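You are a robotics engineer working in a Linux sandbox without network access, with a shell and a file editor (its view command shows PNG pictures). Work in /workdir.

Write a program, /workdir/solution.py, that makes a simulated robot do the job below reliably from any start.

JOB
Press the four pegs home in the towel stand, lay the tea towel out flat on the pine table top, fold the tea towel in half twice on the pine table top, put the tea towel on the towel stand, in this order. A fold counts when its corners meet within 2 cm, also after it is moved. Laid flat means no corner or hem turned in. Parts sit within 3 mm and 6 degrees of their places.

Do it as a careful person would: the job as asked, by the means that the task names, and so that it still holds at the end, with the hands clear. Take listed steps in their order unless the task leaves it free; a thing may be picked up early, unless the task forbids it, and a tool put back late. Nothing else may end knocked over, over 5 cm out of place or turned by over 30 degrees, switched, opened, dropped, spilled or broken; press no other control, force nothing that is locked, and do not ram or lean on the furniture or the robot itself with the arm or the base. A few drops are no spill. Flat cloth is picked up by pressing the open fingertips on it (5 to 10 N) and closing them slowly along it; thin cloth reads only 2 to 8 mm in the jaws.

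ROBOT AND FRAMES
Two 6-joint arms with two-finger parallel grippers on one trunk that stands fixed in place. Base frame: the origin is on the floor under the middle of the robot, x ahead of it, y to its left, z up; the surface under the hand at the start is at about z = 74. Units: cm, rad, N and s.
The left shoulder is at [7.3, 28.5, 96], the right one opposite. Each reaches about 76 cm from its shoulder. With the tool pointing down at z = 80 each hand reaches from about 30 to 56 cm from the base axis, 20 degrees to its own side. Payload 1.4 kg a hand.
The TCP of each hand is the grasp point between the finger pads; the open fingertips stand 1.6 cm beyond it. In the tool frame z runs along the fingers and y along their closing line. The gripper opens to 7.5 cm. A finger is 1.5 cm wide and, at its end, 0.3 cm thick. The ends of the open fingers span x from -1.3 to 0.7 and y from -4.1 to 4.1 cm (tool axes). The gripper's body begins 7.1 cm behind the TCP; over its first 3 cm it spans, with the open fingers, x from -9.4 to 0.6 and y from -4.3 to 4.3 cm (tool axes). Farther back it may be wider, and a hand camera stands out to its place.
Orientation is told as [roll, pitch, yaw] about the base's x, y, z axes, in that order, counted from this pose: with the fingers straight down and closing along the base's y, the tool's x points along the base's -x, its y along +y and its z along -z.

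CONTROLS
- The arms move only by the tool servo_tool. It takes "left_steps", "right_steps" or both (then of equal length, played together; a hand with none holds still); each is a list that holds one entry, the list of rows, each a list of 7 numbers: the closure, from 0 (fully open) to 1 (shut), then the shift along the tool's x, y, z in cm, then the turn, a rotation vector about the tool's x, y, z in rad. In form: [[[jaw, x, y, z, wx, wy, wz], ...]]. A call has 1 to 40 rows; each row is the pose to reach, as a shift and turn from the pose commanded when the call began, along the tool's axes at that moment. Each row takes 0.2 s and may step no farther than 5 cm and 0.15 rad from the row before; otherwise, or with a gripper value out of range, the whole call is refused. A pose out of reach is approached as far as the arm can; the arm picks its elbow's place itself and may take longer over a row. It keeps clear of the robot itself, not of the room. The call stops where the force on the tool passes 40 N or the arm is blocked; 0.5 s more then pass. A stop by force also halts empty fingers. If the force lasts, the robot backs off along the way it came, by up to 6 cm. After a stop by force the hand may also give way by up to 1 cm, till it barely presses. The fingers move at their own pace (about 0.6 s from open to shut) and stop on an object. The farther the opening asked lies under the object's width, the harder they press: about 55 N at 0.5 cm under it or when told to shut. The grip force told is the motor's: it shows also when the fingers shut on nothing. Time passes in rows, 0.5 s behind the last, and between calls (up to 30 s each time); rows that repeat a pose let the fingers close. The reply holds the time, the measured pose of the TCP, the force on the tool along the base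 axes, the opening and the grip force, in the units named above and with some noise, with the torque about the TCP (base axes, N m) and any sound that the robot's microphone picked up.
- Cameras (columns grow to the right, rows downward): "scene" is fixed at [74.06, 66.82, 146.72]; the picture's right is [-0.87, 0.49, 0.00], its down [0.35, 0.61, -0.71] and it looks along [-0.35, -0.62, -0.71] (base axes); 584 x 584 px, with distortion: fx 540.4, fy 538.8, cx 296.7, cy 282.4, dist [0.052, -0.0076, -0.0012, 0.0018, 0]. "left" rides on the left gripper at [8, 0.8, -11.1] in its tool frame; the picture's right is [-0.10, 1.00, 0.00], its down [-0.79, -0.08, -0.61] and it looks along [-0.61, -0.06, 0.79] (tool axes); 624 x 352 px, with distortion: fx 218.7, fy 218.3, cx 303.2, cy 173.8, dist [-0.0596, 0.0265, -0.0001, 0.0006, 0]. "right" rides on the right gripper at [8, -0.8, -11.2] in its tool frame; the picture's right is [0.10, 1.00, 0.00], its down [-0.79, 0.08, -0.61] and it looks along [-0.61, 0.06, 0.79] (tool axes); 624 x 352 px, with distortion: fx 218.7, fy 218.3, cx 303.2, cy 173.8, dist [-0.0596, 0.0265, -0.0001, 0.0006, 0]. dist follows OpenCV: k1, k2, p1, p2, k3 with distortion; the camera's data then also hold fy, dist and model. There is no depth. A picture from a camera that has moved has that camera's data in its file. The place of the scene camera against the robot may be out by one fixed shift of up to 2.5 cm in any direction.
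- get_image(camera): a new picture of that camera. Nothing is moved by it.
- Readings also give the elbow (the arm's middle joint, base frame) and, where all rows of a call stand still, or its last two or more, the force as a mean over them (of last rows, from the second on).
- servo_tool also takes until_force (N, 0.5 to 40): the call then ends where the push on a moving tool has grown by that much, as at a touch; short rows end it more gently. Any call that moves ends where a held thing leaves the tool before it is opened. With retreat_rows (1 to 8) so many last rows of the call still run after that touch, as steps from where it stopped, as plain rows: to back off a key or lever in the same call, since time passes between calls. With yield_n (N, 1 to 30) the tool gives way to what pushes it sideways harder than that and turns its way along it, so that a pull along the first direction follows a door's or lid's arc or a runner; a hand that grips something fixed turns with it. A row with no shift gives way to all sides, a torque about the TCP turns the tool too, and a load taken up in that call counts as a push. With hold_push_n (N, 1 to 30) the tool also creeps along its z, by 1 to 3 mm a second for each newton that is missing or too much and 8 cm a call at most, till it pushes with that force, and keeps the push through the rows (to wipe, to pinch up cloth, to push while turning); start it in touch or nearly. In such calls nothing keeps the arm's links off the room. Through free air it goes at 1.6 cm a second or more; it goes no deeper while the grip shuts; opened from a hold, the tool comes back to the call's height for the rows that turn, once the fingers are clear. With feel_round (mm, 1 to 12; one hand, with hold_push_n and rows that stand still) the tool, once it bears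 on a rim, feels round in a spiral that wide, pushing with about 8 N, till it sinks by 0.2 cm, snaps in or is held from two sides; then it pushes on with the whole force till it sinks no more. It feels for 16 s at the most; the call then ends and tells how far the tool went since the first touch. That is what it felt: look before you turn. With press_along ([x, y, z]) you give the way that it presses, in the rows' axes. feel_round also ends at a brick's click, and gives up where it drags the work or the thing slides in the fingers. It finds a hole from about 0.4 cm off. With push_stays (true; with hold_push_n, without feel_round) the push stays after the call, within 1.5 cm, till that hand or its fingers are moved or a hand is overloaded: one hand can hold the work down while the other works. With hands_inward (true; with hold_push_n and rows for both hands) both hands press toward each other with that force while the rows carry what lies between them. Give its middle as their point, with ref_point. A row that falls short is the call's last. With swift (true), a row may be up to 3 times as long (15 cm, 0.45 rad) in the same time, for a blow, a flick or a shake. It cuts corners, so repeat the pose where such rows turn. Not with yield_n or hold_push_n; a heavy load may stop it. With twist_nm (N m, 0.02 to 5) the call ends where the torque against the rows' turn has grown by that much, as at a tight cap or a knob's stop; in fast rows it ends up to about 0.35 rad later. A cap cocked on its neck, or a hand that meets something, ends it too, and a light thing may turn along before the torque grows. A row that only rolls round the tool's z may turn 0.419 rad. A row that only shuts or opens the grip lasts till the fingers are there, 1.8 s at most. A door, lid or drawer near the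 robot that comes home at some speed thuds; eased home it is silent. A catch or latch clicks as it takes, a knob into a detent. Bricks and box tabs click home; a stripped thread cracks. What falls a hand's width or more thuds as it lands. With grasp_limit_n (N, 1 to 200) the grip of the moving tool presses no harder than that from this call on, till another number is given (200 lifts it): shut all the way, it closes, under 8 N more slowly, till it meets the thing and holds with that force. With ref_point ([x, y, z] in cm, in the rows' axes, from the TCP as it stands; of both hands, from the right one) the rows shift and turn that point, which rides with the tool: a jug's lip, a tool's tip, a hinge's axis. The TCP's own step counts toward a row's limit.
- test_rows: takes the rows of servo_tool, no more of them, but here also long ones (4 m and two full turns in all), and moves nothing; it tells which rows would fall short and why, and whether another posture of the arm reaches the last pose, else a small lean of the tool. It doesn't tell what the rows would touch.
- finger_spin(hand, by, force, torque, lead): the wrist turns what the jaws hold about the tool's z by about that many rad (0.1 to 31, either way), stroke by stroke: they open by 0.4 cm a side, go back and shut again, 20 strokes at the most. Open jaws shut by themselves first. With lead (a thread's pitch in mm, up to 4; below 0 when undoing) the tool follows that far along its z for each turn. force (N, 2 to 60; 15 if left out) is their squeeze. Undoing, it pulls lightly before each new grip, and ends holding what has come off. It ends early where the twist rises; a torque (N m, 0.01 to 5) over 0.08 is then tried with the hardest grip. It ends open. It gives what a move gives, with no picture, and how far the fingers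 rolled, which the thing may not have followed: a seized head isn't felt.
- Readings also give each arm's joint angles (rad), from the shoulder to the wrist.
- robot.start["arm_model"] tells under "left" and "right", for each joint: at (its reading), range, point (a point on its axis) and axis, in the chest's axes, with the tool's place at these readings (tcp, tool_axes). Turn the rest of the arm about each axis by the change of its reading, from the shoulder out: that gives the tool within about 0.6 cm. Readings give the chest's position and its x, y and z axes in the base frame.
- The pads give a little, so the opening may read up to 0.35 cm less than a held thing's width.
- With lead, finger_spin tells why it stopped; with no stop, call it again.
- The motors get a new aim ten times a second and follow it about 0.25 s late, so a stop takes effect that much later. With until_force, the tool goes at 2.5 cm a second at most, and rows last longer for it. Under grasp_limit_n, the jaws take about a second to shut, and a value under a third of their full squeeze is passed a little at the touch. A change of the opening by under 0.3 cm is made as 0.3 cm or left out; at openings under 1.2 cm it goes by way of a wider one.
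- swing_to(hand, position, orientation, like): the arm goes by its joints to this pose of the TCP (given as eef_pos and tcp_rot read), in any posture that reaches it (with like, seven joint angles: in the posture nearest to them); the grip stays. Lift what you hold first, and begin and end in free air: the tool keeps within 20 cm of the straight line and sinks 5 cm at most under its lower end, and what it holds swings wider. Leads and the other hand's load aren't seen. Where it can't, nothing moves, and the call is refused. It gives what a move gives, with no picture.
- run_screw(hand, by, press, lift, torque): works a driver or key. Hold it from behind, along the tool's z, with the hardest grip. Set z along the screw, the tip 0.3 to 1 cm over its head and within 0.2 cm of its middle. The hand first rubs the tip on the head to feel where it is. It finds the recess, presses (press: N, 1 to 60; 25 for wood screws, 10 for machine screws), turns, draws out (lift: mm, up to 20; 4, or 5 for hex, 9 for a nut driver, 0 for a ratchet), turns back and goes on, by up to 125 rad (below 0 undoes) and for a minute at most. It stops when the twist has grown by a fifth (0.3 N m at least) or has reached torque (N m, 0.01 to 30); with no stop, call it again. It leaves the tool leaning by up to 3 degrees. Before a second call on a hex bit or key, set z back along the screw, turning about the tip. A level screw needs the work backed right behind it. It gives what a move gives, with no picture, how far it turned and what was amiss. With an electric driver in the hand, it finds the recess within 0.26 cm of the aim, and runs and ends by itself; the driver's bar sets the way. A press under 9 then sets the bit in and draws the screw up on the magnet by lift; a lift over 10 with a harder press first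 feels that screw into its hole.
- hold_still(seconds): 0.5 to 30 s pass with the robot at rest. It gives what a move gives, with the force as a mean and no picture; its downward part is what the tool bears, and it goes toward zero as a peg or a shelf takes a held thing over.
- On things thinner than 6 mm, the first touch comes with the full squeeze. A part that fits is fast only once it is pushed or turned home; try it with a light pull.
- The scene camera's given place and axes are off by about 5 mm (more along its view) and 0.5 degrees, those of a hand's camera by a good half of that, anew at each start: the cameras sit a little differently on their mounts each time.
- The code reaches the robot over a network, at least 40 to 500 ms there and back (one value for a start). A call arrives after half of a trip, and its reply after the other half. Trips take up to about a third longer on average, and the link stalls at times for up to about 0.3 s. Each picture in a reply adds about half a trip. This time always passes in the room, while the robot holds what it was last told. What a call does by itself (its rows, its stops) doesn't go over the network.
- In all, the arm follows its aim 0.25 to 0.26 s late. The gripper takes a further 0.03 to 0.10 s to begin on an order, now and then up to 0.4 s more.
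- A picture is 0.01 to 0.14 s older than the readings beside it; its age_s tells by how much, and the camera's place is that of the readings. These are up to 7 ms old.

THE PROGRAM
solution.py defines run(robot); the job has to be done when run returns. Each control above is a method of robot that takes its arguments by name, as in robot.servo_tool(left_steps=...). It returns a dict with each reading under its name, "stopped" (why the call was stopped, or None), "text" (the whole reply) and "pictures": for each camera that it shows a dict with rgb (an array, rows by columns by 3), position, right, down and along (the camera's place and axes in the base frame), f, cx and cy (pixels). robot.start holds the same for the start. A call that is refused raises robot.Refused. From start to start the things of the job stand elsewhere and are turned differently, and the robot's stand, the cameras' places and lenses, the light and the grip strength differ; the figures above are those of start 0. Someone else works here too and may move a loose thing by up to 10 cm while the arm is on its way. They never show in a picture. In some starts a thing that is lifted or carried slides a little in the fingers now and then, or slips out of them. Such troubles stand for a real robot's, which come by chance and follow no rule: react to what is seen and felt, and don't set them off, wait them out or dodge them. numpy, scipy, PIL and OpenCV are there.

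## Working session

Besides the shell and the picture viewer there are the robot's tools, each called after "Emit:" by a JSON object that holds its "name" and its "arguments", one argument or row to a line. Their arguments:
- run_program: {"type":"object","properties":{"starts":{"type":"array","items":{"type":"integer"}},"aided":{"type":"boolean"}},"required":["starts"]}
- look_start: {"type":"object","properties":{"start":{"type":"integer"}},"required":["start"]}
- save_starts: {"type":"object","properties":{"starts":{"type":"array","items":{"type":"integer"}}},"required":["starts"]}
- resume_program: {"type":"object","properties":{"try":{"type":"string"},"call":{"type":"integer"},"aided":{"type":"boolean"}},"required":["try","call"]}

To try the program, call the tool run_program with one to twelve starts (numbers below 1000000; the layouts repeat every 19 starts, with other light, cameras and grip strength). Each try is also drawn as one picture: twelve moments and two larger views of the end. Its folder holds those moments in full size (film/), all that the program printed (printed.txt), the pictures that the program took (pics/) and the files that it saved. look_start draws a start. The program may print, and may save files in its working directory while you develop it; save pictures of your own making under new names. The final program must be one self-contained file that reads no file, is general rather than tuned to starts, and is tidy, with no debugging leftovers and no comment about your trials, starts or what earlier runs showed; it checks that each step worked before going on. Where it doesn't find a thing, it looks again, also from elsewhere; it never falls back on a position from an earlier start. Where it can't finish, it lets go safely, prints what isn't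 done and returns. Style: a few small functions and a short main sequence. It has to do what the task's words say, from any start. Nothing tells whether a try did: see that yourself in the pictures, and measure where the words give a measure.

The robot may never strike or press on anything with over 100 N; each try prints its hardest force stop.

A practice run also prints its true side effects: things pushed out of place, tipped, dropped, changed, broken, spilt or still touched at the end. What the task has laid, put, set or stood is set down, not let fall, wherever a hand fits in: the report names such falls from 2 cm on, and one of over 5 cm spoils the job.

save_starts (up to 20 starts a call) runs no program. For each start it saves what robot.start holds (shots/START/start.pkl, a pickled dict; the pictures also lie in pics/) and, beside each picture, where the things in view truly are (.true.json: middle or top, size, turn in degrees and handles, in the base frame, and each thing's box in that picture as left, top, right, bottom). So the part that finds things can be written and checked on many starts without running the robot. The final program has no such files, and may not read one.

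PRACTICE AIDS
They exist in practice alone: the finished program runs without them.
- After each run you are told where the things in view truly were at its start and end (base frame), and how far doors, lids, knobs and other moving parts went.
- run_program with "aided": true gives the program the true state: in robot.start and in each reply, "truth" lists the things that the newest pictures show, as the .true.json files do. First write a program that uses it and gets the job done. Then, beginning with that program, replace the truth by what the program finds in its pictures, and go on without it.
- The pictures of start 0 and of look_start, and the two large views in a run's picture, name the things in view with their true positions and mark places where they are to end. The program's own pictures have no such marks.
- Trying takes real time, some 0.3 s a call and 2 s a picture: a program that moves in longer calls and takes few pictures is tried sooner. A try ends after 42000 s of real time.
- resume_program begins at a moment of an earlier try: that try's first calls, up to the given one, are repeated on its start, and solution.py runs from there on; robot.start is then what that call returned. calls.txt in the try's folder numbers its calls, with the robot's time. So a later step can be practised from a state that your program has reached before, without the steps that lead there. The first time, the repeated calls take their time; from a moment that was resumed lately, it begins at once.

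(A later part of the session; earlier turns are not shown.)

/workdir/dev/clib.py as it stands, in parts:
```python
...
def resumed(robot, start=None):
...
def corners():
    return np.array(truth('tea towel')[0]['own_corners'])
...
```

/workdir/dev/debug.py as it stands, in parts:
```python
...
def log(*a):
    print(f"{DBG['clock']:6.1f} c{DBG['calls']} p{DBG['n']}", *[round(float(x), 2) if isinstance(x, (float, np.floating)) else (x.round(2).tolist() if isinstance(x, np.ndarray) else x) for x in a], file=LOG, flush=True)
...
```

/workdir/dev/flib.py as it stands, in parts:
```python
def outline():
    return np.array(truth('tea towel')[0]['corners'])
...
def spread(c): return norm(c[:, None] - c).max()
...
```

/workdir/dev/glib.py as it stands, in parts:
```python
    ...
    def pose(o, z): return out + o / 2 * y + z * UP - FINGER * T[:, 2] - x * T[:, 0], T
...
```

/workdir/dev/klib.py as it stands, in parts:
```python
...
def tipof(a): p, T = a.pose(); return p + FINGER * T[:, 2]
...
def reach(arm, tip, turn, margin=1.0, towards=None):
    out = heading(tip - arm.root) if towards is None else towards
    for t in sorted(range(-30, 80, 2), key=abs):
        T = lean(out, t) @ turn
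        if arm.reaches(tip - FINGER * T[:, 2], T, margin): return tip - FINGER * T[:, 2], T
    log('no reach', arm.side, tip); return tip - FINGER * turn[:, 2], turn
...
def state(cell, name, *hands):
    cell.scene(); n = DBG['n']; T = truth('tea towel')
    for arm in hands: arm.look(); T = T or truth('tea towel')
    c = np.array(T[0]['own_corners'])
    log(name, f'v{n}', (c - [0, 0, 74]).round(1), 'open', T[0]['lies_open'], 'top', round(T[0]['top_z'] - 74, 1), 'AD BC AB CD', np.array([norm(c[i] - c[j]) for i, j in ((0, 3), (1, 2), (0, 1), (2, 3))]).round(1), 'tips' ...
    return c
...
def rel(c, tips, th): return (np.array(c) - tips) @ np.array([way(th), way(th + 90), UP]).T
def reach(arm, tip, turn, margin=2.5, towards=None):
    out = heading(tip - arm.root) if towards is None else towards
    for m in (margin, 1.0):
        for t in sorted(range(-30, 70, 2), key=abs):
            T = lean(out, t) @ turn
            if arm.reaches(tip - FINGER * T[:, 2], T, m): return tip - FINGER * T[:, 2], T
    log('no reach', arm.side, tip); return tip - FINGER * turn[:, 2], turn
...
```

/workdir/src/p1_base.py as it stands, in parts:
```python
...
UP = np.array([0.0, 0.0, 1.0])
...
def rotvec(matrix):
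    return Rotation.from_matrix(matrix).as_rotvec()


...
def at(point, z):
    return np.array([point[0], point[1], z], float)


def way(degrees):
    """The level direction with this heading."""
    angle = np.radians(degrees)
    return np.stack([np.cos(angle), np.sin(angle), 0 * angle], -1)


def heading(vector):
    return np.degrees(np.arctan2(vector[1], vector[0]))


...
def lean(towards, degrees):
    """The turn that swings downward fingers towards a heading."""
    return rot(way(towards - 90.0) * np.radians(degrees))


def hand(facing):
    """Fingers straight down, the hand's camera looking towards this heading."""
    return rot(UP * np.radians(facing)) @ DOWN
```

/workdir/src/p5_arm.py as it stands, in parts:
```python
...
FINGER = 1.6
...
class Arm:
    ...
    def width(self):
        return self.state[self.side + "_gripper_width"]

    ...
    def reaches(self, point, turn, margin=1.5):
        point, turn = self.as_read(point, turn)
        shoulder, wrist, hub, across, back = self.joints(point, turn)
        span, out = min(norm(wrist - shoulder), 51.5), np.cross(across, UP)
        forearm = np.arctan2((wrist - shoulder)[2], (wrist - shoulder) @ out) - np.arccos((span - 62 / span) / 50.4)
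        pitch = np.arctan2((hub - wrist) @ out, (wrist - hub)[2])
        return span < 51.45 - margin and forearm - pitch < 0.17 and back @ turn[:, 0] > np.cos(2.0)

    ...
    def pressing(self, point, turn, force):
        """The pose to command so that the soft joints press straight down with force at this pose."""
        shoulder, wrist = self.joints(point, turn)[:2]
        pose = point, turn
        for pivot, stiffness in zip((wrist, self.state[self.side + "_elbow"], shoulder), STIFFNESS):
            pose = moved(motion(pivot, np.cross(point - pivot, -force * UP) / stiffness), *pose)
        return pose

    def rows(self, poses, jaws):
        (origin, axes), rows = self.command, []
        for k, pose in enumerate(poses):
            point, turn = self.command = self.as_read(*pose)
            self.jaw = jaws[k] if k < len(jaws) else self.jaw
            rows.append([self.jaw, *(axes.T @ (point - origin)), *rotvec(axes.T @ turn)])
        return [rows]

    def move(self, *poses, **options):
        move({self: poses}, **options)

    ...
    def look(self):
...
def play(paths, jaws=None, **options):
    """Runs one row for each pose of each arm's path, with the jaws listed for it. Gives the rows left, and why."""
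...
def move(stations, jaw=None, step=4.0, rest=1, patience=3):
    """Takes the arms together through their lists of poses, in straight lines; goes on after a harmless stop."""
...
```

```bash
cd /workdir; cat dev/flib.py dev/glib.py dev/k9.py
```

```text
def outline():
    return np.array(truth('tea towel')[0]['corners'])
def vertex(near):
    o = outline(); return o[norm(o - at(near, 74)).argmin()]
def grip_end(cell, a0=50, li=3.2):
    L, R = cell.left, cell.right
    cell.scene(); c = corners(); v = unit(at(c[3] - c[2], 0)); t0 = heading(-v); u = way(t0 + 90)
    end = c[3] + 19.6 * u
    move({L: [reach(L, at(end, 88), hand(t0 + a0))], R: [reach(R, np.array([42, -24, 88.]), hand(t0 + 135))]})
    def pairpoint():
        c = corners(); w = way(t0 + 45); p = (c[0] + c[3]) / 2; return p + w * (min(c[0] @ w, c[3] @ w) - p @ w), abs((c[0] - c[3]) @ w)
    n = grab(cell, {L: lambda k: pinch_pose(L, vertex(end), t0 + a0 - 90, t0 + a0, li + 0.3 * k, 1.0), R: lambda k: pinch_pose(R, pairpoint()[0], t0 + 45, t0 + 135, 2.5 + 0.3 * k, bias=6, least=10)})
    c = state(cell, 'gripped'); rec(kind='grip3', n_try=n, w=[L.width(), R.width()], rel=rel(c[[0, 3]], tipof(R), t0))
    return t0
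def fold_classic(cell, t0, a0=50, a1=95, f=2.8, span=None, show=True):
    L, R = cell.left, cell.right
    G0 = tipof(R); span = span or (tipof(L) - tipof(R)) @ way(t0 + 90) + 0.3; log('span', span)
    def pair(G, t, h, k, f=0, lag=0):
        G = at(G, 74 + h)
        return {L: reach(L, G + span * way(t + 90), lean(t, f) @ lean(t - 90, 15) @ hand(t + a0 + (a1 - a0) * k), towards=t), R: reach(R, G, lean(t, f) @ lean(t + 135, 10 * (1 - k)) @ hand(t + 135 - 90 * k))}
    go(pair(G0 + 4 * way(t0), t0, 12, 0.1), pair((44, -7), -48, 21, 0.3), pair((50, -3), -35, 24, 0.5), step=2)
    if show: state(cell, 'side'); log(outline())
    go(pair((44, -8), -24, 22, 0.5), pair((40, -9), -22, 18, 0.5), step=2)
    c = state(cell, 'back'); log(outline())
    S = (c[1] + c[2]) / 2; K = vertex(S + 20 * way(65)); t = heading(K - S) - 90; e = 0.707 * f; G = S + e * way(t + 90); log('S', S, 'K', K, 't', t)
    go(pair(G - 14 * way(t), t, 13, 0.6), pair(G - (e + 6) * way(t), t, 7, 0.8, 5), step=1.5)
    c = state(cell, 'near', L, R); S = (c[1] + c[2]) / 2; G = S + e * way(t + 90)
    go(pair(G - (e + 2) * way(t), t, 3, 1), pair(G - e * way(t), t, 2, 1), step=1.5); tip = tipof(R)
    state(cell, 'there', R)
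    let_go([L, R]); c = state(cell, 'folded2', L, R)
    rec(kind='fold2', rel=rel(c[[0, 3]], tip, t), miss=rel(c, c.mean(0), t), worst=norm(c[:, None] - c).max(), t=t, S=c.mean(0))
    cell.park(L, R); state(cell, 'parked'); log(outline())
    return t
def do_pinch(poses, force=8, looks=False, lift=3):
    arms = list(poses); robot = arms[0].robot
    for a in arms: a.jaw = 1 - a.opening / 7.5
    move({a: [(p + 5 * UP, T), (p + 2.5 * UP, T)] for a, (p, T) in poses.items()})
    move({a: [(p + 0.5 * UP, T), a.pressing(p - 0.3 * UP, T, force)] for a, (p, T) in poses.items()}, step=1.5)
    land = [(a.pose()[0] - poses[a][0]).round(1) for a in arms]
    r = robot.servo_tool(**{a.side + '_steps': [[[j, 0, 0, 0, 0, 0, 0] for j in [*np.linspace(a.jaw, 1, 5)[1:], 1]]] for a in arms})
    for a in arms: a.state, a.jaw = r, 1.0
    if r['stopped']:
        for a in arms: a.command = a.reading()
        sure({a: [a.pressing(p - 0.3 * UP, T, force)] for a, (p, T) in poses.items()}, step=1.5, rest=2)
    w = [a.width() for a in arms]
    sure({a: [(p + lift * UP, T)] for a, (p, T) in poses.items()}, step=2)
    log('pinched', w, [a.width() for a in arms], 'land', *land)
def spread(c): return norm(c[:, None] - c).max()
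def drag_on(cell, t, inset=4.0, h=7, show=True):
    L = cell.left; cell.scene(); c = corners(); o = outline(); S = c.mean(0)
    K, K2 = vertex(S + 20 * way(t + 90)), vertex(S + 20 * way(t + 90) - 17 * way(t)); t = heading(K - K2); p = (K + K2) / 2
    L.move(reach(L, at(p, 86), hand(t)))
    n = grab(cell, {L: lambda k: pinch_pose(L, p, t - 90, t, inset + 0.3 * k, 1.2)})
    c0 = c; c = state(cell, 'gripped', L); rec(kind='grip4', n_try=n, w=L.width(), before=spread(c0), after=spread(c))
    T = truth('towel stand')[0]; yaw = (T['yaw'] + 45) % 90 - 45; C = at(T['centre'], 74)
    def one(d, h, t=yaw): return {L: reach(L, C + d * way(yaw + 90) + h * UP, lean(yaw + 90, 20) @ hand(t))}
    go(one(-16, h, (t + yaw) / 2), one(-9, h), step=1.5)
    if show: state(cell, 'gate')
    go(one(0, h), step=1.5)
    if show: state(cell, 'half')
    go(one(5, 6), one(8.5, 3.3), step=1.5)
    if show: state(cell, 'there')
    let_go([L], 0.55); cell.park(L); c = state(cell, 'stand')
    rec(kind='stand', before=rel(c0, c0.mean(0), t), miss=rel(c, c.mean(0), yaw), worst=spread(c), centre=np.array(truth('tea towel')[0]['centre']) - C)
def tucks(): c = corners(); return np.array([norm(vertex(p) - p) for p in c[2:]])
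def slip_out(arms, jaw=0.72, back=3.5):
    move({a: [a.goal()] for a in arms}, jaw)
    def path(a):
        p, T = a.goal(); y = T[:, 1] * np.sign(-T[2, 1]); out = unit(at(y, 0))
        return [(p + back * out + 0.6 * UP, T), reach(a, p + back * out + 7 * UP, hand(heading(-T[:, 0])))]
    move({a: path(a) for a in arms}, step=1.5)
def fold_one(cell, fl=38, f=2.7, M0=(46.5, -21.), t1=30, slope=1.1):
    L, R = cell.left, cell.right
    cell.scene(); c = corners(); u, v, th = towel_frame(c); li = ri = 2.6
    n = grab(cell, {L: lambda k: pinch_pose(L, corners()[0], th - 45, th - 135, li + 0.3 * k), R: lambda k: pinch_pose(R, corners()[1], th + 45, th - 45, ri + 0.3 * k)})
    c = state(cell, 'gripped'); rec(kind='grip2', n_try=n, w=[L.width(), R.width()], rel=rel(c[:2], [tipof(L), tipof(R)], th))
    half = 17 - 0.707 * li + 0.2
    def pair(o, t, d, h, f=0, k=0):
        o = at(o, 74)
        return {L: reach(L, o + d * way(t) + half * way(t + 90) + h * UP, lean(t, f) @ lean(t - 45, fl * k) @ hand(t - 90 - 45 * k)), R: reach(R, o + d * way(t) - half * way(t + 90) + h * UP, lean(t, f) @ lean(t + 45, fl * k) @ hand(t - 90 + 45 * k))}
    o0 = (c[0] + c[1]) / 2
    go(pair(o0, th, 4, 20, 20), pair(M0, t1, -6, 42, 55), step=2.5, rest=3)
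    c = state(cell, 'hang'); hang = rel(c[[3, 2]], at(M0, 74) - 6 * way(t1), t1)
    go(*[pair(M0, t1, *p) for p in [(-6, 40.5, 55), (5, 36.5, 55), (12.5, 30.5, 55), (19, 24, 50), (24, 18, 45), (13.5, 13, 25, 0.3)]], step=2)
    c = state(cell, 'back', L, R); t2 = heading(c[3] - c[2]) - 90; M = (c[2] + c[3]) / 2; e = 0.707 * f; c0 = c; tk = tucks()
    go(pair(M, t2, e + 6, 0.5 + 6 * slope, 10, 0.8), pair(M, t2, e + 2.5, 0.5 + 2.5 * slope, 0, 1), step=1.5)
    c = state(cell, 'near', L, R); t2 = heading(c[3] - c[2]) - 90; M = (c[2] + c[3]) / 2; c1 = c
    go(pair(M, t2, e, 1.6, 0, 1), step=1); tips = np.array([tipof(L), tipof(R)])
    slip_out([L, R]); c = state(cell, 'folded', L, R)
    rec(kind='fold', hang=hang, M=rel(M, at(M0, 74), t1)[:2], t=t2, tuck=tk, drag=rel(c[[3, 2]], c0[[3, 2]], t2)[:, 0], rel=rel(c[:2], tips, t2), miss=rel(c[:2], c[[3, 2]], t2))
def fold_classic(cell, t0, a0=50, a1=95, f=2.7, fl=38, slope=0.9, show=False):
    L, R = cell.left, cell.right
    G0 = tipof(R); span = (tipof(L) - tipof(R)) @ way(t0 + 90) + 0.3
    def pair(G, t, h, k, f=0, lag=0):
        G = at(G, 74 + h)
        return {L: reach(L, G + span * way(t + 90) - lag * way(t), lean(t, f) @ lean(t - 90, 15) @ hand(t + a0 + (a1 - a0) * k), towards=t), R: reach(R, G, lean(t, f) @ lean(t + 135, 10 + (fl - 10) * k) @ hand(t + 135 - 90 * k))}
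    go(pair(G0 + 4 * way(t0), t0, 12, 0.1), pair((44, -7), -48, 21, 0.3), pair((49, -3), -35, 24, 0.5), pair((43, -7.5), -24, 22, 0.5), pair((39, -8.5), -22, 17, 0.5), step=2)
    c = state(cell, 'back'); c0 = c
    S = (c[1] + c[2]) / 2; K = vertex(S + 20 * way(65)); t = heading(K - S) - 90; e = 0.707 * f; G = S + e * way(t + 90)
    go(pair(G - (e + 10.5) * way(t), t, 0.7 + 10.5 * slope, 0.7), pair(G - (e + 6) * way(t), t, 0.7 + 6 * slope, 0.9), pair(G - (e + 2.5) * way(t), t, 0.9 + 2.5 * slope, 1, 0, 0.5), step=1.5)
    c = state(cell, 'near', L, R); S = (c[1] + c[2]) / 2; G = S + e * way(t + 90)
    go(pair(G - e * way(t), t, 2, 1, 0, 0.5), step=1); tip = tipof(R)
    let_go([L]); slip_out([R]); c = state(cell, 'folded2', L, R)
    rec(kind='fold2', t=t, S=S[:2], span=span, drag=rel(c[1:3], c0[1:3], t)[:, :2], rel=rel(c[[0, 3]], tip, t), miss=rel(c, c[1:3].mean(0), t), worst=spread(c))
    cell.park(L, R); state(cell, 'parked'); log(outline())
    return t
def rub(arm, poses, force=5):
    p, T = poses[0]
    arm.move((at(p, 86), T), (p + 4.5 * UP, T), jaw=0.0)
    arm.move((p + 1.2 * UP, T), arm.pressing(p + 0.2 * UP, T, force), step=1.2)
    arm.move(*[arm.pressing(p + 0.2 * UP, T, force) for p, T in poses[1:]], step=1.0)
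    p, T = poses[-1]; arm.move((p + 6 * UP, T), step=2)
def spin(cell, to=80, Q=(47, -4.5)):
    R = cell.right; c0 = corners(); P = outline().mean(0); P[2] = 74; Q = at(Q, 74); turn = to - heading(c0.mean(0) - P); out = heading(Q - R.root)
    if norm((P - R.root)[:2]) > 48.3:
        f = heading(P - R.root); rub(R, [reach(R, P, hand(f), 1.5), reach(R, Q, hand(f), 1.0)])
        c = state(cell, 'slid'); P = at(outline().mean(0), 74); log(outline())
        P = Q
    rub(R, [(P + (Q - P) * s + FINGER * UP, hand(out + (s - 0.5) * turn)) for s in np.linspace(0, 1, 5)])
    cell.park(R); c = state(cell, 'spun'); log(outline()); P = at(outline().mean(0), 74)
    rec(kind='spin', turn=turn, got=heading(c.mean(0) - P), P=P[:2], before=spread(c0), after=spread(c))
def drag_corner(cell, inset=2.9, h=8, fl=25, show=True):
    L = cell.left; cell.scene(); c = corners(); P = at(outline().mean(0), 74); t = heading(c.mean(0) - P); w = way(t)
    p = c.mean(0); extra = (c @ w).max() - (c @ w).min(); p = p + w * ((c @ w).max() - p @ w)
    L.move(reach(L, at(p, 86), hand(t - 90)))
    n = grab(cell, {L: lambda k: pinch_pose(L, p, t + 180, t - 90, inset + 0.6 * extra + 0.3 * k, 0.8)})
    c0 = c; c = state(cell, 'gripped', L); rec(kind='grip4', n_try=n, w=L.width(), extra=extra, rel=rel(c, tipof(L), t))
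    T = truth('towel stand')[0]; yaw = (T['yaw'] + 45) % 90 - 45; C = at(T['centre'], 74)
    def one(d, h, f=10, a=yaw + 90): return {L: reach(L, C + d * way(yaw + 90) + h * UP, lean(a + 180, f) @ hand(a - 90))}
    go(one(-14, h, 10, (t + yaw + 90) / 2), one(-4, h + 2), step=1.5)
    if show: state(cell, 'gate')
    go(one(4, h + 1), step=1.5)
    if show: state(cell, 'half')
    go(one(8, 6, fl), one(10.5, 3.5, fl), step=1.5); tip = tipof(L)
    if show: state(cell, 'there')
    let_go([L], 0.55); L.look(); cell.park(L); c = state(cell, 'stand')
    rec(kind='stand', before=rel(c0, c0.mean(0), t), miss=rel(c, c.mean(0), yaw + 90), flop=rel(c.mean(0), tip, yaw + 90), worst=spread(c), centre=np.array(truth('tea towel')[0]['centre']) - C)

def drag_ridge(cell, near=1.5, wide=5.5, h=8, show=True):
    L = cell.left; cell.scene(); c = corners(); P = at(outline().mean(0), 74); t = heading(c.mean(0) - P); w = way(t)
    p = c.mean(0); p = p + w * ((c @ w).min() - p @ w) - near * w
    L.move(reach(L, at(p, 86), hand(t - 90)))
    n = grab(cell, {L: lambda k: pinch_pose(L, p, t + 180, t - 90, wide, 0, bias=0)})
    c0 = c; c = state(cell, 'gripped', L); rec(kind='grip4', n_try=n, w=L.width(), rel=rel(c, tipof(L), t))
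    T = truth('towel stand')[0]; yaw = (T['yaw'] + 45) % 90 - 45; C = at(T['centre'], 74)
    def one(d, h, f=0, a=yaw + 90): return {L: reach(L, C + d * way(yaw + 90) + h * UP, lean(a + 180, f) @ hand(a - 90))}
    go(one(-14, h, 0, (t + yaw + 90) / 2), one(-4, h + 1), step=1.5)
    if show: state(cell, 'gate')
    go(one(3, h), step=1.5)
    if show: state(cell, 'half')
    go(one(7, 6), one(8.5, 4.5), one(8, 2.4), step=1.5); tip = tipof(L)
    if show: state(cell, 'there')
    let_go([L], 1 - wide / 7.5); L.look(); cell.park(L); c = state(cell, 'stand')
    rec(kind='stand', before=rel(c0, c0.mean(0), t), miss=rel(c, c.mean(0), yaw + 90), flop=rel(c.mean(0), tip, yaw + 90), worst=spread(c), centre=np.array(truth('tea towel')[0]['centre']) - C)
def scoop(arm, vtx, w, facing, inset=2.7, gap=0.6, b0=6, b1=6, shift=1.0, force=7, tilt=0, rows=4, x=0.17, spy=None):
    opening = inset + gap; mid = at(vtx, 74) + (inset - gap) / 2 * way(w) + x * way(facing)
    def pose(s, z):
        T = lean(w, b0 + (b1 - b0) * s) @ lean(facing, tilt) @ hand(facing); return mid + s * shift * way(w) + z * UP - FINGER * T[:, 2], T
    arm.move(pose(0, 5), pose(0, 2.5), pose(0, 1.5), jaw=1 - opening / 7.5)
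    aim = mid; mid = mid - at(tipof(arm) - mid, 0) * 0.8
    arm.move(pose(0, 0.7), arm.pressing(*pose(0, -0.2), force), step=1.5); land = tipof(arm) - aim
    ss = [*np.linspace(0, 1, rows + 1)[1:], 1]; j0 = arm.jaw
    R_ = arm.rows([arm.pressing(*pose(s, -0.2), force) for s in ss], 1.0)
    for r, s in zip(R_[0], ss): r[0] = j0 + (1 - j0) * s
    arm.state = r = arm.robot.servo_tool(**{arm.side + '_steps': R_})
    if r['stopped']:
        arm.command = arm.reading(); sure({arm: [arm.pressing(*pose(1, -0.2), force)]}, rest=2)
    sure({arm: [pose(1, 3)]}, step=2); return land
def scoop2(specs, force=8, rows=4):
    """specs: arm -> dict(vtx,w,facing,inset,gap,bias,shift,least)"""
    P = {}
    for a, s in specs.items():
        ins, gap = s.get('inset', 2.7), s.get('gap', 0.7); w, f = s['w'], s['facing']; mid = at(s['vtx'], 74) + (ins - gap) / 2 * way(w)
        for t in sorted(range(-20, 42, 2), key=abs):
            T = lean(w, s.get('bias', 3)) @ lean(f, t) @ hand(f); x = np.interp(t, [-8, 0, 8], [-0.3, 0.17, 0.65]); p = mid - FINGER * T[:, 2] - x * T[:, 0]
            if a.reaches(p + 3 * UP, T, 1.5) and a.reaches(p, T, 1.5): break
        P[a] = [p, T, s.get('shift', 0) * way(w)]; a.jaw = 1 - (ins + gap) / 7.5; s['tilt'] = t
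    move({a: [(p + 5 * UP, T), (p + 2.5 * UP, T), (p + 1.5 * UP, T)] for a, (p, T, _) in P.items()}); aim = {a: P[a][0] for a in P}
    for a in P: P[a][0] = P[a][0] - 0.6 * at(a.pose()[0] - P[a][0], 0)
    move({a: [(p + 0.7 * UP, T), a.pressing(p - 0.25 * UP, T, force)] for a, (p, T, _) in P.items()}, step=1.5)
    land = [rel(a.pose()[0], aim[a], specs[a]['w']).round(1) for a in P]; ss = np.array([*np.linspace(0, 1, rows + 1)[1:], 1])
    left, why = play({a: [a.pressing(p + s * d - 0.25 * UP, T, force) for s in ss] for a, (p, T, d) in P.items()}, {a: list(a.jaw + (1 - a.jaw) * ss) for a in P})
    if why: move({a: [a.pressing(p + d - 0.25 * UP, T, force)] for a, (p, T, d) in P.items()}, rest=2)
    move({a: [(p + d + 3 * UP, T)] for a, (p, T, d) in P.items()}, step=2)
    log('scoop', [a.width() for a in P], 'tilt', [specs[a]['tilt'] for a in P], 'land', *land)
def iron(arm, vtx, w, facing, thick=0.4, wide=6.5):
    b = np.degrees(np.arcsin((thick + 0.1) / 2.2)); T = lean(w, b) @ hand(facing); out = at(vtx, 74) - 1.3 * way(w)
    for t in range(0, 40, 2):
        T = lean(w, b) @ lean(facing, t) @ hand(facing)
        if arm.reaches(out + 3 * way(w) + 4 * UP, T, 1.5): break
    y = T[:, 1] * np.sign(T[:, 1] @ way(w)); x = np.interp(t, [0, 8], [0.17, 0.65])
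    def pose(o, z): return out + o / 2 * y + z * UP - FINGER * T[:, 2] - x * T[:, 0], T
    arm.move(pose(wide, 6), pose(wide, 2.5), jaw=1 - wide / 7.5); arm.move(pose(wide, 0.7), arm.pressing(*pose(wide, -0.2), 5), step=1.5)
    os = [*np.linspace(wide, 1.6, 6)[1:], 1.6]
    play({arm: [arm.pressing(*pose(o, -0.2), 5) for o in os]}, {arm: [1 - o / 7.5 for o in os]})
    arm.move(pose(1.6, 6), step=2)
def grip_end(cell, a0=50, var={}):
    L, R = cell.left, cell.right
    cell.scene(); c = corners(); t0 = heading(c[2] - c[3]); end = c[3] + 19.6 * way(t0 + 90); w = way(t0 + 45)
    move({L: [reach(L, at(end, 90) + 8 * way(90), hand(t0 + a0))], R: [reach(R, np.array([42, -24, 88.]), hand(t0 + 135))]})
    if var.get('iron'):
        R.move(reach(R, at(c[3], 86), hand(t0 + 135))); before = c[0] - c[3]; iron(R, c[3] + w * min(0, (c[0] - c[3]) @ w), t0 + 45, t0 + 135); R.look(); c = corners(); rec(kind='iron', before=rel(before, 0, t0 + 45), after=rel(c[0], c[3], t0 + 45))
    for k in range(4):
        c = corners(); p = c[3] + w * min(0, (c[0] - c[3]) @ w + 0.4); pre = rel(c[0], c[3], t0 + 45); R.move(reach(R, at(p, 84), hand(t0 + 135)))
        scoop2({R: dict(vtx=p, w=t0 + 45, facing=t0 + 135, inset=var.get('inset', 2.8) + 0.3 * k, bias=var.get('bias', 3), shift=var.get('shift', 0.7))})
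        R.look(); c = corners(); r = rel(c[[0, 3]], tipof(R), t0 + 45); rec(kind='pair', pre=pre, w=R.width(), rel=r)
        if r[:, 2].min() > -1.8: break
        p, T = R.goal(); R.move((p - 1.4 * UP, lean(t0 + 45, 25) @ T)); slip_out([R]); R.look()
    else: raise Trouble('no pair')
    p, T = R.goal(); R.move((p - 1.5 * UP, lean(t0 + 135, 12) @ T))
    for k in range(3):
        cell.scene(); v = vertex(end); L.move(reach(L, at(v, 84), lean(t0 - 90, 10) @ hand(t0 + a0)))
        scoop2({L: dict(vtx=v, w=t0 + a0 - 90, facing=t0 + a0, inset=3.2 + 0.3 * k, gap=1.0)})
        if L.width() > 0.06: break
    state(cell, 'gripped'); rec(kind='grip3', k=k, w=L.width())
    return t0
def smooth(cell, t):
    R = cell.right; c = corners(); w = way(t + 135); p = c[1:3].mean(0); p = p + w * min(0, (c @ w).min() - p @ w)
    R.move(reach(R, at(p, 84), hand(t + 45))); iron(R, p, t + 135, t + 45, 0.8); R.look(); cell.park(R); c = state(cell, 'smoothed')
    rec(kind='smooth', miss=rel(c, c[1:3].mean(0), t), worst=spread(c))
def rub(arm, poses, force=5):
    p, T = poses[0]
    arm.move(reach(arm, at(p, 84), T, 1.5), (p + 4 * UP, T), jaw=0.0)
    arm.move((p + 1.2 * UP, T), arm.pressing(p + 0.2 * UP, T, force), step=1.2)
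    arm.move(*[arm.pressing(p + 0.2 * UP, T, force) for p, T in poses[1:]], step=1.0)
    p, T = poses[-1]; arm.move((p + 3 * UP, T), reach(arm, at(p, 84), T, 1.5), step=2)
def chain(cell, var):
    log(var); rec(kind='var', **var)
    lay_flat(cell); fold_one(cell, slope=var.get('slope', 1.0)); t0 = grip_end(cell, var=var); t = fold_classic(cell, t0); smooth(cell, t); spin(cell); drag_ridge(cell, show=False)
def experiment(robot):
    cell = resumed(robot, 0); var = dict(iron=1)
    t0 = grip_end(cell, var=var); t = fold_classic(cell, t0); smooth(cell, t); spin(cell); drag_ridge(cell)
```

```bash
cd /workdir
cat > dev/rlib.py <<'EOF'
def ridge(arm, P, w, opening=7.5, force=12, rows=12, bias=0, lift=10, z=0.3, watch=False):
    """P centre, w closing heading"""
    out = heading(P - arm.root); f = w + 90 if np.cos(np.radians(w + 90 - out)) > 0 else w - 90
    for t in range(0, 44, 2):
        T = lean(w, bias) @ lean(f, t) @ hand(f); x = np.interp(t, [0, 8], [0.17, 0.65]); p = at(P, 74 + z) - FINGER * T[:, 2] - x * T[:, 0]
        if arm.reaches(p + 3 * UP, T, 1.5) and arm.reaches(p, T, 1.5): break
    arm.move(reach(arm, at(P, 86), T, 1.5), (p + 4 * UP, T), jaw=1 - opening / 7.5)
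    down = arm.pressing(p - 0.3 * UP, T, force); arm.move((p + 1 * UP, T), down, step=1.5, rest=2)
    land = arm.pose()[0] - p; roll = np.degrees(rotvec(T.T @ arm.pose()[1])); F = arm.state[arm.side + '_wrist_force']
    js = np.linspace(arm.jaw, 1, rows + 1)[1:]
    for part in (np.array_split(js, 3) if watch else [js]):
        if watch: arm.look()
        left, why = play({arm: [down] * len(part)}, {arm: list(part)})
        if why: arm.move(down, jaw=part[-1])
    arm.move(down); w0 = arm.width(); arm.look()
    arm.move((p + 3 * UP, T), reach(arm, at(P, 74 + lift), T, 1.5), step=2)
    log('ridge tilt', t, 'land', land, 'roll', roll, 'F', F, 'w', w0, arm.width())
def experiment(robot):
    cell = resumed(robot, 0); R = cell.right; c = state(cell, 'before'); o = outline(); log(o); S = c.mean(0); P = o.mean(0); d = heading(S - P)
    v = VAR; ridge(R, S - v['d'] * way(d), d + v['a'], v['o'], v['f'], v['r'], v.get('b', 0), watch=v.get('watch'))
    c = state(cell, 'lifted', R); print(v, R.width(), (c[:, 2] - 74).round(1), round(spread(c), 1))
EOF
cat > dev/b.sh <<'EOF'
#!/bin/bash
# b.sh "VAR dict" files...
cd /workdir; echo "VAR = $1" > dev/var.py; shift; ./build.sh dev/clib.py dev/klib.py dev/flib.py dev/glib.py "$@" dev/var.py
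EOF
chmod +x dev/b.sh; dev/b.sh "dict(d=6,a=90,o=7,f=14,r=12,watch=1)" dev/rlib.py; cat dev/stack.py dev/sh.py
```

```text
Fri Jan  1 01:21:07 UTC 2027
import cv2,numpy as np,sys,subprocess,shlex
ims=[]
for a in sys.argv[1:]:
    a=shlex.split(a); s='sh'
    if a[0] in ('top','near','zoom'): s=a.pop(0)
    if subprocess.run(['python3',f'/workdir/dev/{s}.py']+a,stderr=subprocess.DEVNULL).returncode==0: ims.append(cv2.imread('/workdir/view/a.png'))
ims=ims or [np.zeros((20,20,3),np.uint8)]
W=max(i.shape[1] for i in ims); cv2.imwrite('/workdir/view/a.png',np.vstack([np.pad(i,((0,0),(0,W-i.shape[1]),(0,0))) for i in ims]))
# sh.py RUN n,n,a-b [size] [fit|hand|full|table] [cols]
exec(open('/workdir/dev/dv.py').read())
r=sys.argv[1]; ns=[]
for p in sys.argv[2].split(','): a=list(map(int,p.split('-'))); ns+=range(a[0],a[-1]+1)
size=int(sys.argv[3]) if len(sys.argv)>3 else 200; mode=sys.argv[4] if len(sys.argv)>4 else 'fit'
try: F=pickle.load(open(rundir(r)+'/fits.pk','rb'))
except Exception: F=[]
T=[]
for n in [n for n in ns if glob.glob(f"{rundir(r)}/v{n:03d}_*")]:
    v=saved(r,n); f=[x for x in F if x[0]==n]; lab=v.name[:5]+' '+' '.join('%.2f'%x[2] for x in f[-2:]); uv=[x[1] for x in f[-4:]]
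    if mode in ('hand','table','tip','full') and v.truth: uv=uv+[v.project(np.array(t['own_corners'])) for t in v.truth if t['name']=='tea towel']
    if mode=='tip' and 'scene' not in v.name:
        p,Rr=v.pose; uv=uv+[v.project(p+np.array([[x,y*v.width/2,1.6] for x in (-1.3,0.7) for y in (-1,1)])@Rr.T)]
    if 'scene' in v.name:
        P=v.project(np.array([[x,y,z] for x in (32,82) for y in ((-44,8) if mode!='full' else (-44,55)) for z in (74,84)],float)); P=np.clip(P,0,584); box=(*((P.min(0)+P.max(0))/2),(P.max(0)-P.min(0)).max()/2)
    else: box=(303,176,312) if mode=='full' else (303,150,150) if mode=='table' else (310,120,45) if mode=='tip' else (310,130,80)
    T.append(tile2(v,uv[-1:] if mode=='fit' else uv,lab,size,None if mode=='fit' and f else box))
show(T,int(sys.argv[5]) if len(sys.argv)>5 else min(len(T),1200//size))
```

Emit:
{"name": "resume_program", "arguments": {
  "try": "048_start0",
  "call": 277,
  "aided": true
}}

```text
start 0: the program ran to its end; ended at 424 s after 8 calls; force stops 0; side effects: none; picture: runs/049_start0/film.png
truly, at the start (base frame, cm): towel stand middle [47.8, 27.0, 74.8], turned -93.0 degrees; pine peg middle [35.9, -19.9, 77.4], turned -88.0 degrees; pine peg middle [36.2, -25.0, 77.4], turned -88.0 degrees; pine peg middle [36.4, -30.2, 77.4], turned -88.0 degrees; pine peg middle [36.6, -35.4, 77.4], turned -88.0 degrees; tea towel middle [58.4, -30.1, 75.2], its own corners [[44.1, -16.2, 74.1], [46.0, -40.5, 74.1], [71.2, -42.8, 74.1], [70.9, -19.5, 74.1]], 48% lying open; pine table top top [69.5, 40.0, 74.0], turned -90.0 degrees; towel stand top [47.8, 27.0, 75.7], turned -93.0 degrees; peg tray middle [36.3, -27.6, 74.6], turned -88.0 degrees
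truly, at the end (base frame, cm): towel stand middle [47.9, 27.0, 74.8], turned -94.0 degrees; pine peg middle [59.4, 14.1, 77.5], turned -39.0 degrees; pine peg middle [34.9, 15.6, 77.5], turned -42.0 degrees; pine peg middle [60.8, 38.5, 77.5], turned 0.0 degrees; pine peg middle [36.4, 40.0, 77.5], turned 28.0 degrees; tea towel middle [53.8, -2.8, 74.6], its own corners [[57.7, -15.5, 74.1], [56.4, -13.7, 74.3], [56.2, -14.3, 74.1], [58.4, -13.5, 74.9]], 28% lying open; pine table top top [69.5, 40.0, 74.0], turned -90.0 degrees; towel stand top [47.9, 27.0, 75.7], turned -94.0 degrees; peg tray middle [36.3, -27.7, 74.6], turned -88.0 degrees
<run_path>.Trouble: right hand out of reach, approached as far as the arm can: row 1 (row 1: the arm can't take that pose from this posture; short by 
real s 6
```

```bash
cd /workdir; cat runs/049*/log.txt; ls runs/049*/
```

```text
   0.0 c2 p1 before v1 [[57.7, -15.5, 0.1], [56.4, -13.7, 0.3], [56.2, -14.3, 0.1], [58.4, -13.5, 0.9]] open 0.28 top 3.5 AD BC AB CD [2.3, 0.7, 2.2, 2.5] tips [29.4, 25.2, 23.7] [29.4, -25.6, 23.7] [3.0, 1.55]
   0.0 c2 p1 [[57.7, -15.5, 74.1], [64.6, 3.6, 74.1], [50.4, 8.9, 74.5], [42.0, -8.9, 74.1]]
 418.9 c3 p1   !! right hand out of reach, approached as far as the arm can row 16 (row 16: joint 4 at its end (1 is at the shoulder); short by 1.2 cm and 0.035 rad)
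 419.8 c4 p1   !! right hand out of reach, approached as far as the arm can row 1 (row 1: the arm can't take that pose from this posture; short by 1.0 cm and 0.035 rad)
 420.9 c5 p1   !! right hand out of reach, approached as far as the arm can row 2 (row 2: the arm can't take that pose from this posture; short by 1.3 cm and 0.017 rad)
 422.0 c6 p1   !! right hand out of reach, approached as far as the arm can row 2 (row 2: the arm can't take that pose from this posture; short by 1.4 cm and 0.017 rad)
 422.9 c7 p1   !! right hand out of reach, approached as far as the arm can row 1 (row 1: the arm can't take that pose from this posture; short by 0.6 cm and 0.017 rad)
 423.9 c8 p1   !! right hand out of reach, approached as far as the arm can row 1 (row 1: the arm can't take that pose from this posture; short by 1.3 cm and 0.017 rad)
 423.9 c8 p1 Traceback (most recent call last):
  File "solution.py", line 722, in run
    (experiment if 'experiment' in globals() else _run)(Spy(robot))
    ~~~~~~~~~~~~~~~~~~~~~~~~~~~~~~~~~~~~~~~~~~~~~~~~~~~^^^^^^^^^^^^
  File "solution.py", line 1200, in experiment
    v = VAR; ridge(R, S - v['d'] * way(d), d + v['a'], v['o'], v['f'], v['r'], v.get('b', 0), watch=v.get('watch'))
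             ~~~~~^^^^^^^^^^^^^^^^^^^^^^^^^^^^^^^^^^^^^^^^^^^^^^^^^^^^^^^^^^^^^^^^^^^^^^^^^^^^^^^^^^^^^^^^^^^^^^^^^
  File "solution.py", line 1188, in ridge
    down = arm.pressing(p - 0.3 * UP, T, force); arm.move((p + 1 * UP, T), down, step=1.5, rest=2)
                                                 ~~~~~~~~^^^^^^^^^^^^^^^^^^^^^^^^^^^^^^^^^^^^^^^^^
  File "solution.py", line 377, in move
    move({self: poses}, **options)
    ~~~~^^^^^^^^^^^^^^^^^^^^^^^^^^
  File "solution.py", line 444, in move
    move({arm: path[-max(left - rest, 1):] for arm, path in paths.items()}, None, step + 0.1, rest, patience)
    ~~~~^^^^^^^^^^^^^^^^^^^^^^^^^^^^^^^^^^^^^^^^^^^^^^^^^^^^^^^^^^^^^^^^^^^^^^^^^^^^^^^^^^^^^^^^^^^^^^^^^^^^^
  File "solution.py", line 444, in move
    move({arm: path[-max(left - rest, 1):] for arm, path in paths.items()}, None, step + 0.1, rest, patience)
    ~~~~^^^^^^^^^^^^^^^^^^^^^^^^^^^^^^^^^^^^^^^^^^^^^^^^^^^^^^^^^^^^^^^^^^^^^^^^^^^^^^^^^^^^^^^^^^^^^^^^^^^^^
  File "solution.py", line 444, in move
    move({arm: path[-max(left - rest, 1):] for arm, path in paths.items()}, None, step + 0.1, rest, patience)
    ~~~~^^^^^^^^^^^^^^^^^^^^^^^^^^^^^^^^^^^^^^^^^^^^^^^^^^^^^^^^^^^^^^^^^^^^^^^^^^^^^^^^^^^^^^^^^^^^^^^^^^^^^
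  File "solution.py", line 443, in move
    raise Trouble(why)
<run_path>.Trouble: right hand out of reach, approached as far as the arm can: row 1 (row 1: the arm can't take that pose from this posture; short by 1.3 cm and 0.017 rad)

calls.txt
data.jsonl
film
film.png
fits.pk
log.txt
pics
printed.txt
solution.py
v001_scene.pkl
```

```bash
cd /workdir; dev/b.sh "dict(d=6.5,a=0,o=7,f=14,r=12,watch=1)" dev/rlib.py
```

```text
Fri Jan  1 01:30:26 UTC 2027
```

Emit:
{"name": "resume_program", "arguments": {
  "try": "048_start0",
  "call": 277,
  "aided": true
}}

```text
start 0: the program ran to its end; ended at 439 s after 15 calls; force stops 0; side effects: tea towel is still touched; picture: runs/050_start0/film.png
truly, at the start (base frame, cm): towel stand middle [47.8, 27.0, 74.8], turned -93.0 degrees; pine peg middle [35.9, -19.9, 77.4], turned -88.0 degrees; pine peg middle [36.2, -25.0, 77.4], turned -88.0 degrees; pine peg middle [36.4, -30.2, 77.4], turned -88.0 degrees; pine peg middle [36.6, -35.4, 77.4], turned -88.0 degrees; tea towel middle [58.4, -30.1, 75.2], its own corners [[44.1, -16.2, 74.1], [46.0, -40.5, 74.1], [71.2, -42.8, 74.1], [70.9, -19.5, 74.1]], 48% lying open; pine table top top [69.5, 40.0, 74.0], turned -90.0 degrees; towel stand top [47.8, 27.0, 75.7], turned -93.0 degrees; peg tray middle [36.3, -27.6, 74.6], turned -88.0 degrees
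truly, at the end (base frame, cm): towel stand middle [47.9, 27.0, 74.8], turned -94.0 degrees; pine peg middle [59.4, 14.1, 77.5], turned -39.0 degrees; pine peg middle [34.9, 15.6, 77.5], turned -42.0 degrees; pine peg middle [60.8, 38.5, 77.5], turned 0.0 degrees; pine peg middle [36.4, 40.0, 77.5], turned 28.0 degrees; tea towel middle [54.2, -4.4, 76.0], its own corners [[57.9, -16.6, 74.1], [56.5, -13.9, 74.3], [56.7, -14.1, 74.1], [56.1, -11.2, 83.3]], 26% lying open; pine table top top [69.5, 40.0, 74.0], turned -90.0 degrees; towel stand top [47.9, 27.0, 75.7], turned -94.0 degrees; peg tray middle [36.3, -27.7, 74.6], turned -88.0 degrees
{'d': 6.5, 'a': 0, 'o': 7, 'f': 14, 'r': 12, 'watch': 1} 0.27 [0.1 0.3 0.1 9.3] 10.8
real s 85
```

```bash
cd /workdir; cut -c1-250 runs/050*/log.txt; python3 dev/stack.py "050 2-5,7 240 table" "050 1,6 300 table"
```

```text
   0.0 c2 p1 before v1 [[57.7, -15.5, 0.1], [56.4, -13.7, 0.3], [56.2, -14.3, 0.1], [58.4, -13.5, 0.9]] open 0.28 top 3.5 AD BC AB CD [2.3, 0.7, 2.2, 2.5] tips [29.4, 25.2, 23.7] [29.4, -25.6, 23.7] [3.0, 1.55]
   0.0 c2 p1 [[57.7, -15.5, 74.1], [64.6, 3.6, 74.1], [50.4, 8.9, 74.5], [42.0, -8.9, 74.1]]
 438.5 c13 p5 ridge tilt 18 land [-0.66, -0.41, -0.14] roll [1.16, 1.5, -0.4] F [-2.7, -1.4, 15.7] w 0.29 0.27
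 438.5 c15 p7 lifted v6 [[57.9, -16.6, 0.1], [56.5, -13.9, 0.3], [56.7, -14.1, 0.1], [56.1, -11.2, 9.3]] open 0.26 top 11.3 AD BC AB CD [10.8, 0.3, 3.0, 9.7] tips [29.4, 25.2, 23.7] [55.0, -8.4, 9.0] [3.0, 0.27]
```

View /workdir/view/a.png

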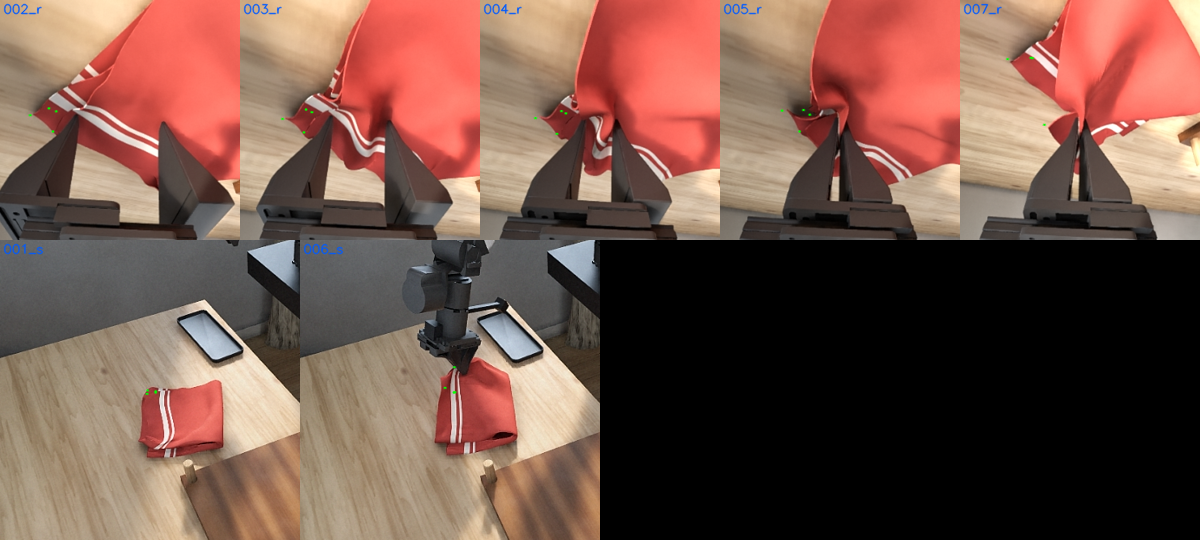

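```bash
cd /workdir
cat > dev/rlib.py <<'EOF'
def sched(arm, vtx, w, plan, force=10, lift=8, watch=True, facing=None, x0=None):
    """plan: stages of rows (outer finger pos along w, opening, bias)"""
    out = heading(vtx - arm.root); f = facing if facing is not None else (w + 90 if np.cos(np.radians(w + 90 - out)) > 0 else w - 90); vtx = at(vtx, 74); off = np.zeros(3)
    def pose(u, o, b, z, t):
        T = lean(w, b) @ lean(f, t) @ hand(f); y = T[:, 1] * np.sign(T[:, 1] @ way(w)); x = np.interp(t, [0, 8], [0.17, 0.6]) if x0 is None else x0
        return vtx + off + u * way(w) + o / 2 * y + z * UP - FINGER * T[:, 2] - x * T[:, 0], T
    allrows = [r for s in plan for r in s]
    t = next((t for t in range(0, 44, 2) if all(arm.reaches(*pose(*r, z, t), 1.2) for r in allrows for z in (0, 3))), 44)
    r0 = allrows[0]; p, T = pose(*r0, 0, t)
    arm.move(reach(arm, at(vtx, 85), T, 1.5), pose(*r0, 3, t), pose(*r0, 1.8, t), jaw=1 - r0[1] / 7.5)
    off = -0.6 * at(arm.pose()[0] - p, 0)
    arm.move(pose(*r0, 0.7, t), arm.pressing(*pose(*r0, -0.25, t), force), step=1.5)
    def now():
        q, U = arm.pose(); y = U[:, 1] * np.sign(U[:, 1] @ way(w)); o = q + FINGER * U[:, 2] - arm.width() / 2 * y - vtx
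        return f'[outer {o @ way(w):.1f} side {o @ way(f):.1f} z {o[2]:.2f} bias {np.degrees(np.arcsin(y[2])):.1f} o {arm.width():.2f}]'
    log('tilt', t, now())
    for stage in plan:
        if watch: arm.look()
        P = [arm.pressing(*pose(*r, -0.25, t), force) for r in stage]; left, why = play({arm: P}, {arm: [1 - r[1] / 7.5 for r in stage]})
        if why: arm.move(P[-1], jaw=1 - stage[-1][1] / 7.5)
        log(now())
    if watch: arm.look()
    p, T = pose(*allrows[-1], 0, t); arm.move((p + 3 * UP, T), reach(arm, at(p, 74 + lift), T, 1.5), step=2)
def ramp(a, b, n): return [tuple(np.array(a) + (np.array(b) - a) * s) for s in np.linspace(0, 1, n + 1)[1:]]
def experiment(robot):
    cell = resumed(robot, 0); R = cell.right; c = corners(); S = c.mean(0); d = heading(outline().mean(0) - S); w = way(d); v = VAR; S = S + w * ((c @ w).min() - S @ w); log(rel(c, S, d))
    if v['k'] == 1:
        i = v['i']; rows = [(i - o, o, min(np.degrees(np.arcsin(min(v['th'] / max(o, 0.1), 1))), 18)) for o in np.linspace(i + 0.8, 0, 10)]; plan = [rows[:4], rows[4:7], rows[7:] + rows[-1:]]
    else:
        a, b, e = (-0.8, 7, v['b']), (v['i'], 7, v['b']), (v['i'], 0, v['b']); m = ramp(b, e, 8); plan = [[a] + ramp(a, b, 5), m[:5], m[5:] + m[-1:]]
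    sched(R, S, d, plan, v['f'])
    R.look(); c = corners(); print(v, R.width(), rel(c, tipof(R), d).round(1).tolist(), round(spread(c), 1))
EOF
dev/b.sh "dict(k=1,i=4.5,th=0.4,f=12)" dev/rlib.py
```

```text
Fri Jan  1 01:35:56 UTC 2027
```

Emit:
{"name": "resume_program", "arguments": {
  "try": "048_start0",
  "call": 277,
  "aided": true
}}

```text
start 0: the program ran to its end; ended at 429 s after 12 calls; force stops 0; side effects: tea towel is still touched; picture: runs/051_start0/film.png
truly, at the start (base frame, cm): towel stand middle [47.8, 27.0, 74.8], turned -93.0 degrees; pine peg middle [35.9, -19.9, 77.4], turned -88.0 degrees; pine peg middle [36.2, -25.0, 77.4], turned -88.0 degrees; pine peg middle [36.4, -30.2, 77.4], turned -88.0 degrees; pine peg middle [36.6, -35.4, 77.4], turned -88.0 degrees; tea towel middle [58.4, -30.1, 75.2], its own corners [[44.1, -16.2, 74.1], [46.0, -40.5, 74.1], [71.2, -42.8, 74.1], [70.9, -19.5, 74.1]], 48% lying open; pine table top top [69.5, 40.0, 74.0], turned -90.0 degrees; towel stand top [47.8, 27.0, 75.7], turned -93.0 degrees; peg tray middle [36.3, -27.6, 74.6], turned -88.0 degrees
truly, at the end (base frame, cm): towel stand middle [47.9, 27.0, 74.8], turned -94.0 degrees; pine peg middle [59.4, 14.1, 77.5], turned -39.0 degrees; pine peg middle [34.9, 15.6, 77.5], turned -42.0 degrees; pine peg middle [60.8, 38.5, 77.5], turned 0.0 degrees; pine peg middle [36.4, 40.0, 77.5], turned 28.0 degrees; tea towel middle [54.2, -4.0, 75.3], its own corners [[56.3, -11.9, 81.0], [56.2, -14.4, 74.3], [55.9, -14.7, 74.1], [57.2, -12.0, 82.6]], 27% lying open; pine table top top [69.5, 40.0, 74.0], turned -90.0 degrees; towel stand top [47.9, 27.0, 75.7], turned -94.0 degrees; peg tray middle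 [36.3, -27.7, 74.6], turned -88.0 degrees
{'k': 1, 'i': 4.5, 'th': 0.4, 'f': 12} 0.27 [[-0.2, 0.1, -0.3], [-2.5, 0.9, -7.0], [-2.7, 1.3, -7.2], [-0.5, -0.8, 1.3]] 9.0
real s 40
```

```bash
cd /workdir; dev/b.sh "dict(k=2,i=2.8,b=10,f=6)" dev/rlib.py
```

```text
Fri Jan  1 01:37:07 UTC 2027
```

Emit:
{"name": "resume_program", "arguments": {
  "try": "048_start0",
  "call": 277,
  "aided": true
}}

```text
start 0: the program ran to its end; ended at 429 s after 12 calls; force stops 0; side effects: tea towel is still touched; picture: runs/052_start0/film.png
truly, at the start (base frame, cm): towel stand middle [47.8, 27.0, 74.8], turned -93.0 degrees; pine peg middle [35.9, -19.9, 77.4], turned -88.0 degrees; pine peg middle [36.2, -25.0, 77.4], turned -88.0 degrees; pine peg middle [36.4, -30.2, 77.4], turned -88.0 degrees; pine peg middle [36.6, -35.4, 77.4], turned -88.0 degrees; tea towel middle [58.4, -30.1, 75.2], its own corners [[44.1, -16.2, 74.1], [46.0, -40.5, 74.1], [71.2, -42.8, 74.1], [70.9, -19.5, 74.1]], 48% lying open; pine table top top [69.5, 40.0, 74.0], turned -90.0 degrees; towel stand top [47.8, 27.0, 75.7], turned -93.0 degrees; peg tray middle [36.3, -27.6, 74.6], turned -88.0 degrees
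truly, at the end (base frame, cm): towel stand middle [47.9, 27.0, 74.8], turned -94.0 degrees; pine peg middle [59.4, 14.1, 77.5], turned -39.0 degrees; pine peg middle [34.9, 15.6, 77.5], turned -42.0 degrees; pine peg middle [60.8, 38.5, 77.5], turned 0.0 degrees; pine peg middle [36.4, 40.0, 77.5], turned 28.0 degrees; tea towel middle [54.9, -6.6, 75.9], its own corners [[56.6, -13.2, 82.2], [55.7, -13.3, 81.1], [57.5, -17.3, 74.3], [56.5, -13.5, 84.2]], 26% lying open; pine table top top [69.5, 40.0, 74.0], turned -90.0 degrees; towel stand top [47.9, 27.0, 75.7], turned -94.0 degrees; peg tray middle [36.3, -27.7, 74.6], turned -88.0 degrees
{'k': 2, 'i': 2.8, 'b': 10, 'f': 6} 0.31 [[-0.3, 0.2, 1.0], [-0.2, 1.1, -0.1], [-4.5, 0.5, -6.9], [-0.6, 0.4, 3.0]] 10.7
real s 36
```

```bash
cd /workdir; cut -c1-250 runs/05[12]*/log.txt; python3 dev/stack.py "051 1-5 240 hand" "052 1-5 240 hand"
```

```text
   0.0 c1 p0 [[-0.0, -0.13, -0.25], [2.1, 0.58, -0.05], [1.59, 0.95, -0.25], [1.7, -1.39, 0.55]]
 419.9 c3 p0 tilt 16 [outer -1.1 side -0.0 z 0.02 bias 3.8 o 5.25]
 422.2 c5 p1 [outer 0.5 side 0.0 z 0.04 bias 6.0 o 3.56]
 423.8 c7 p2 [outer 2.1 side 0.1 z 0.03 bias 12.0 o 1.53]
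 425.6 c9 p3 [outer 3.1 side 0.1 z 0.19 bias 17.3 o 0.28]
   0.0 c1 p0 [[-0.0, -0.13, -0.25], [2.1, 0.58, -0.05], [1.59, 0.95, -0.25], [1.7, -1.39, 0.55]]
 419.5 c3 p0 tilt 16 [outer -1.2 side 0.1 z 0.19 bias 9.7 o 7.00]
 421.7 c5 p1 [outer -0.7 side 0.1 z 0.16 bias 4.6 o 7.06]
 424.3 c7 p2 [outer 2.0 side 0.3 z 0.17 bias 8.5 o 2.60]
 426.1 c9 p3 [outer 3.2 side 0.3 z 0.41 bias 11.2 o 0.32]
```

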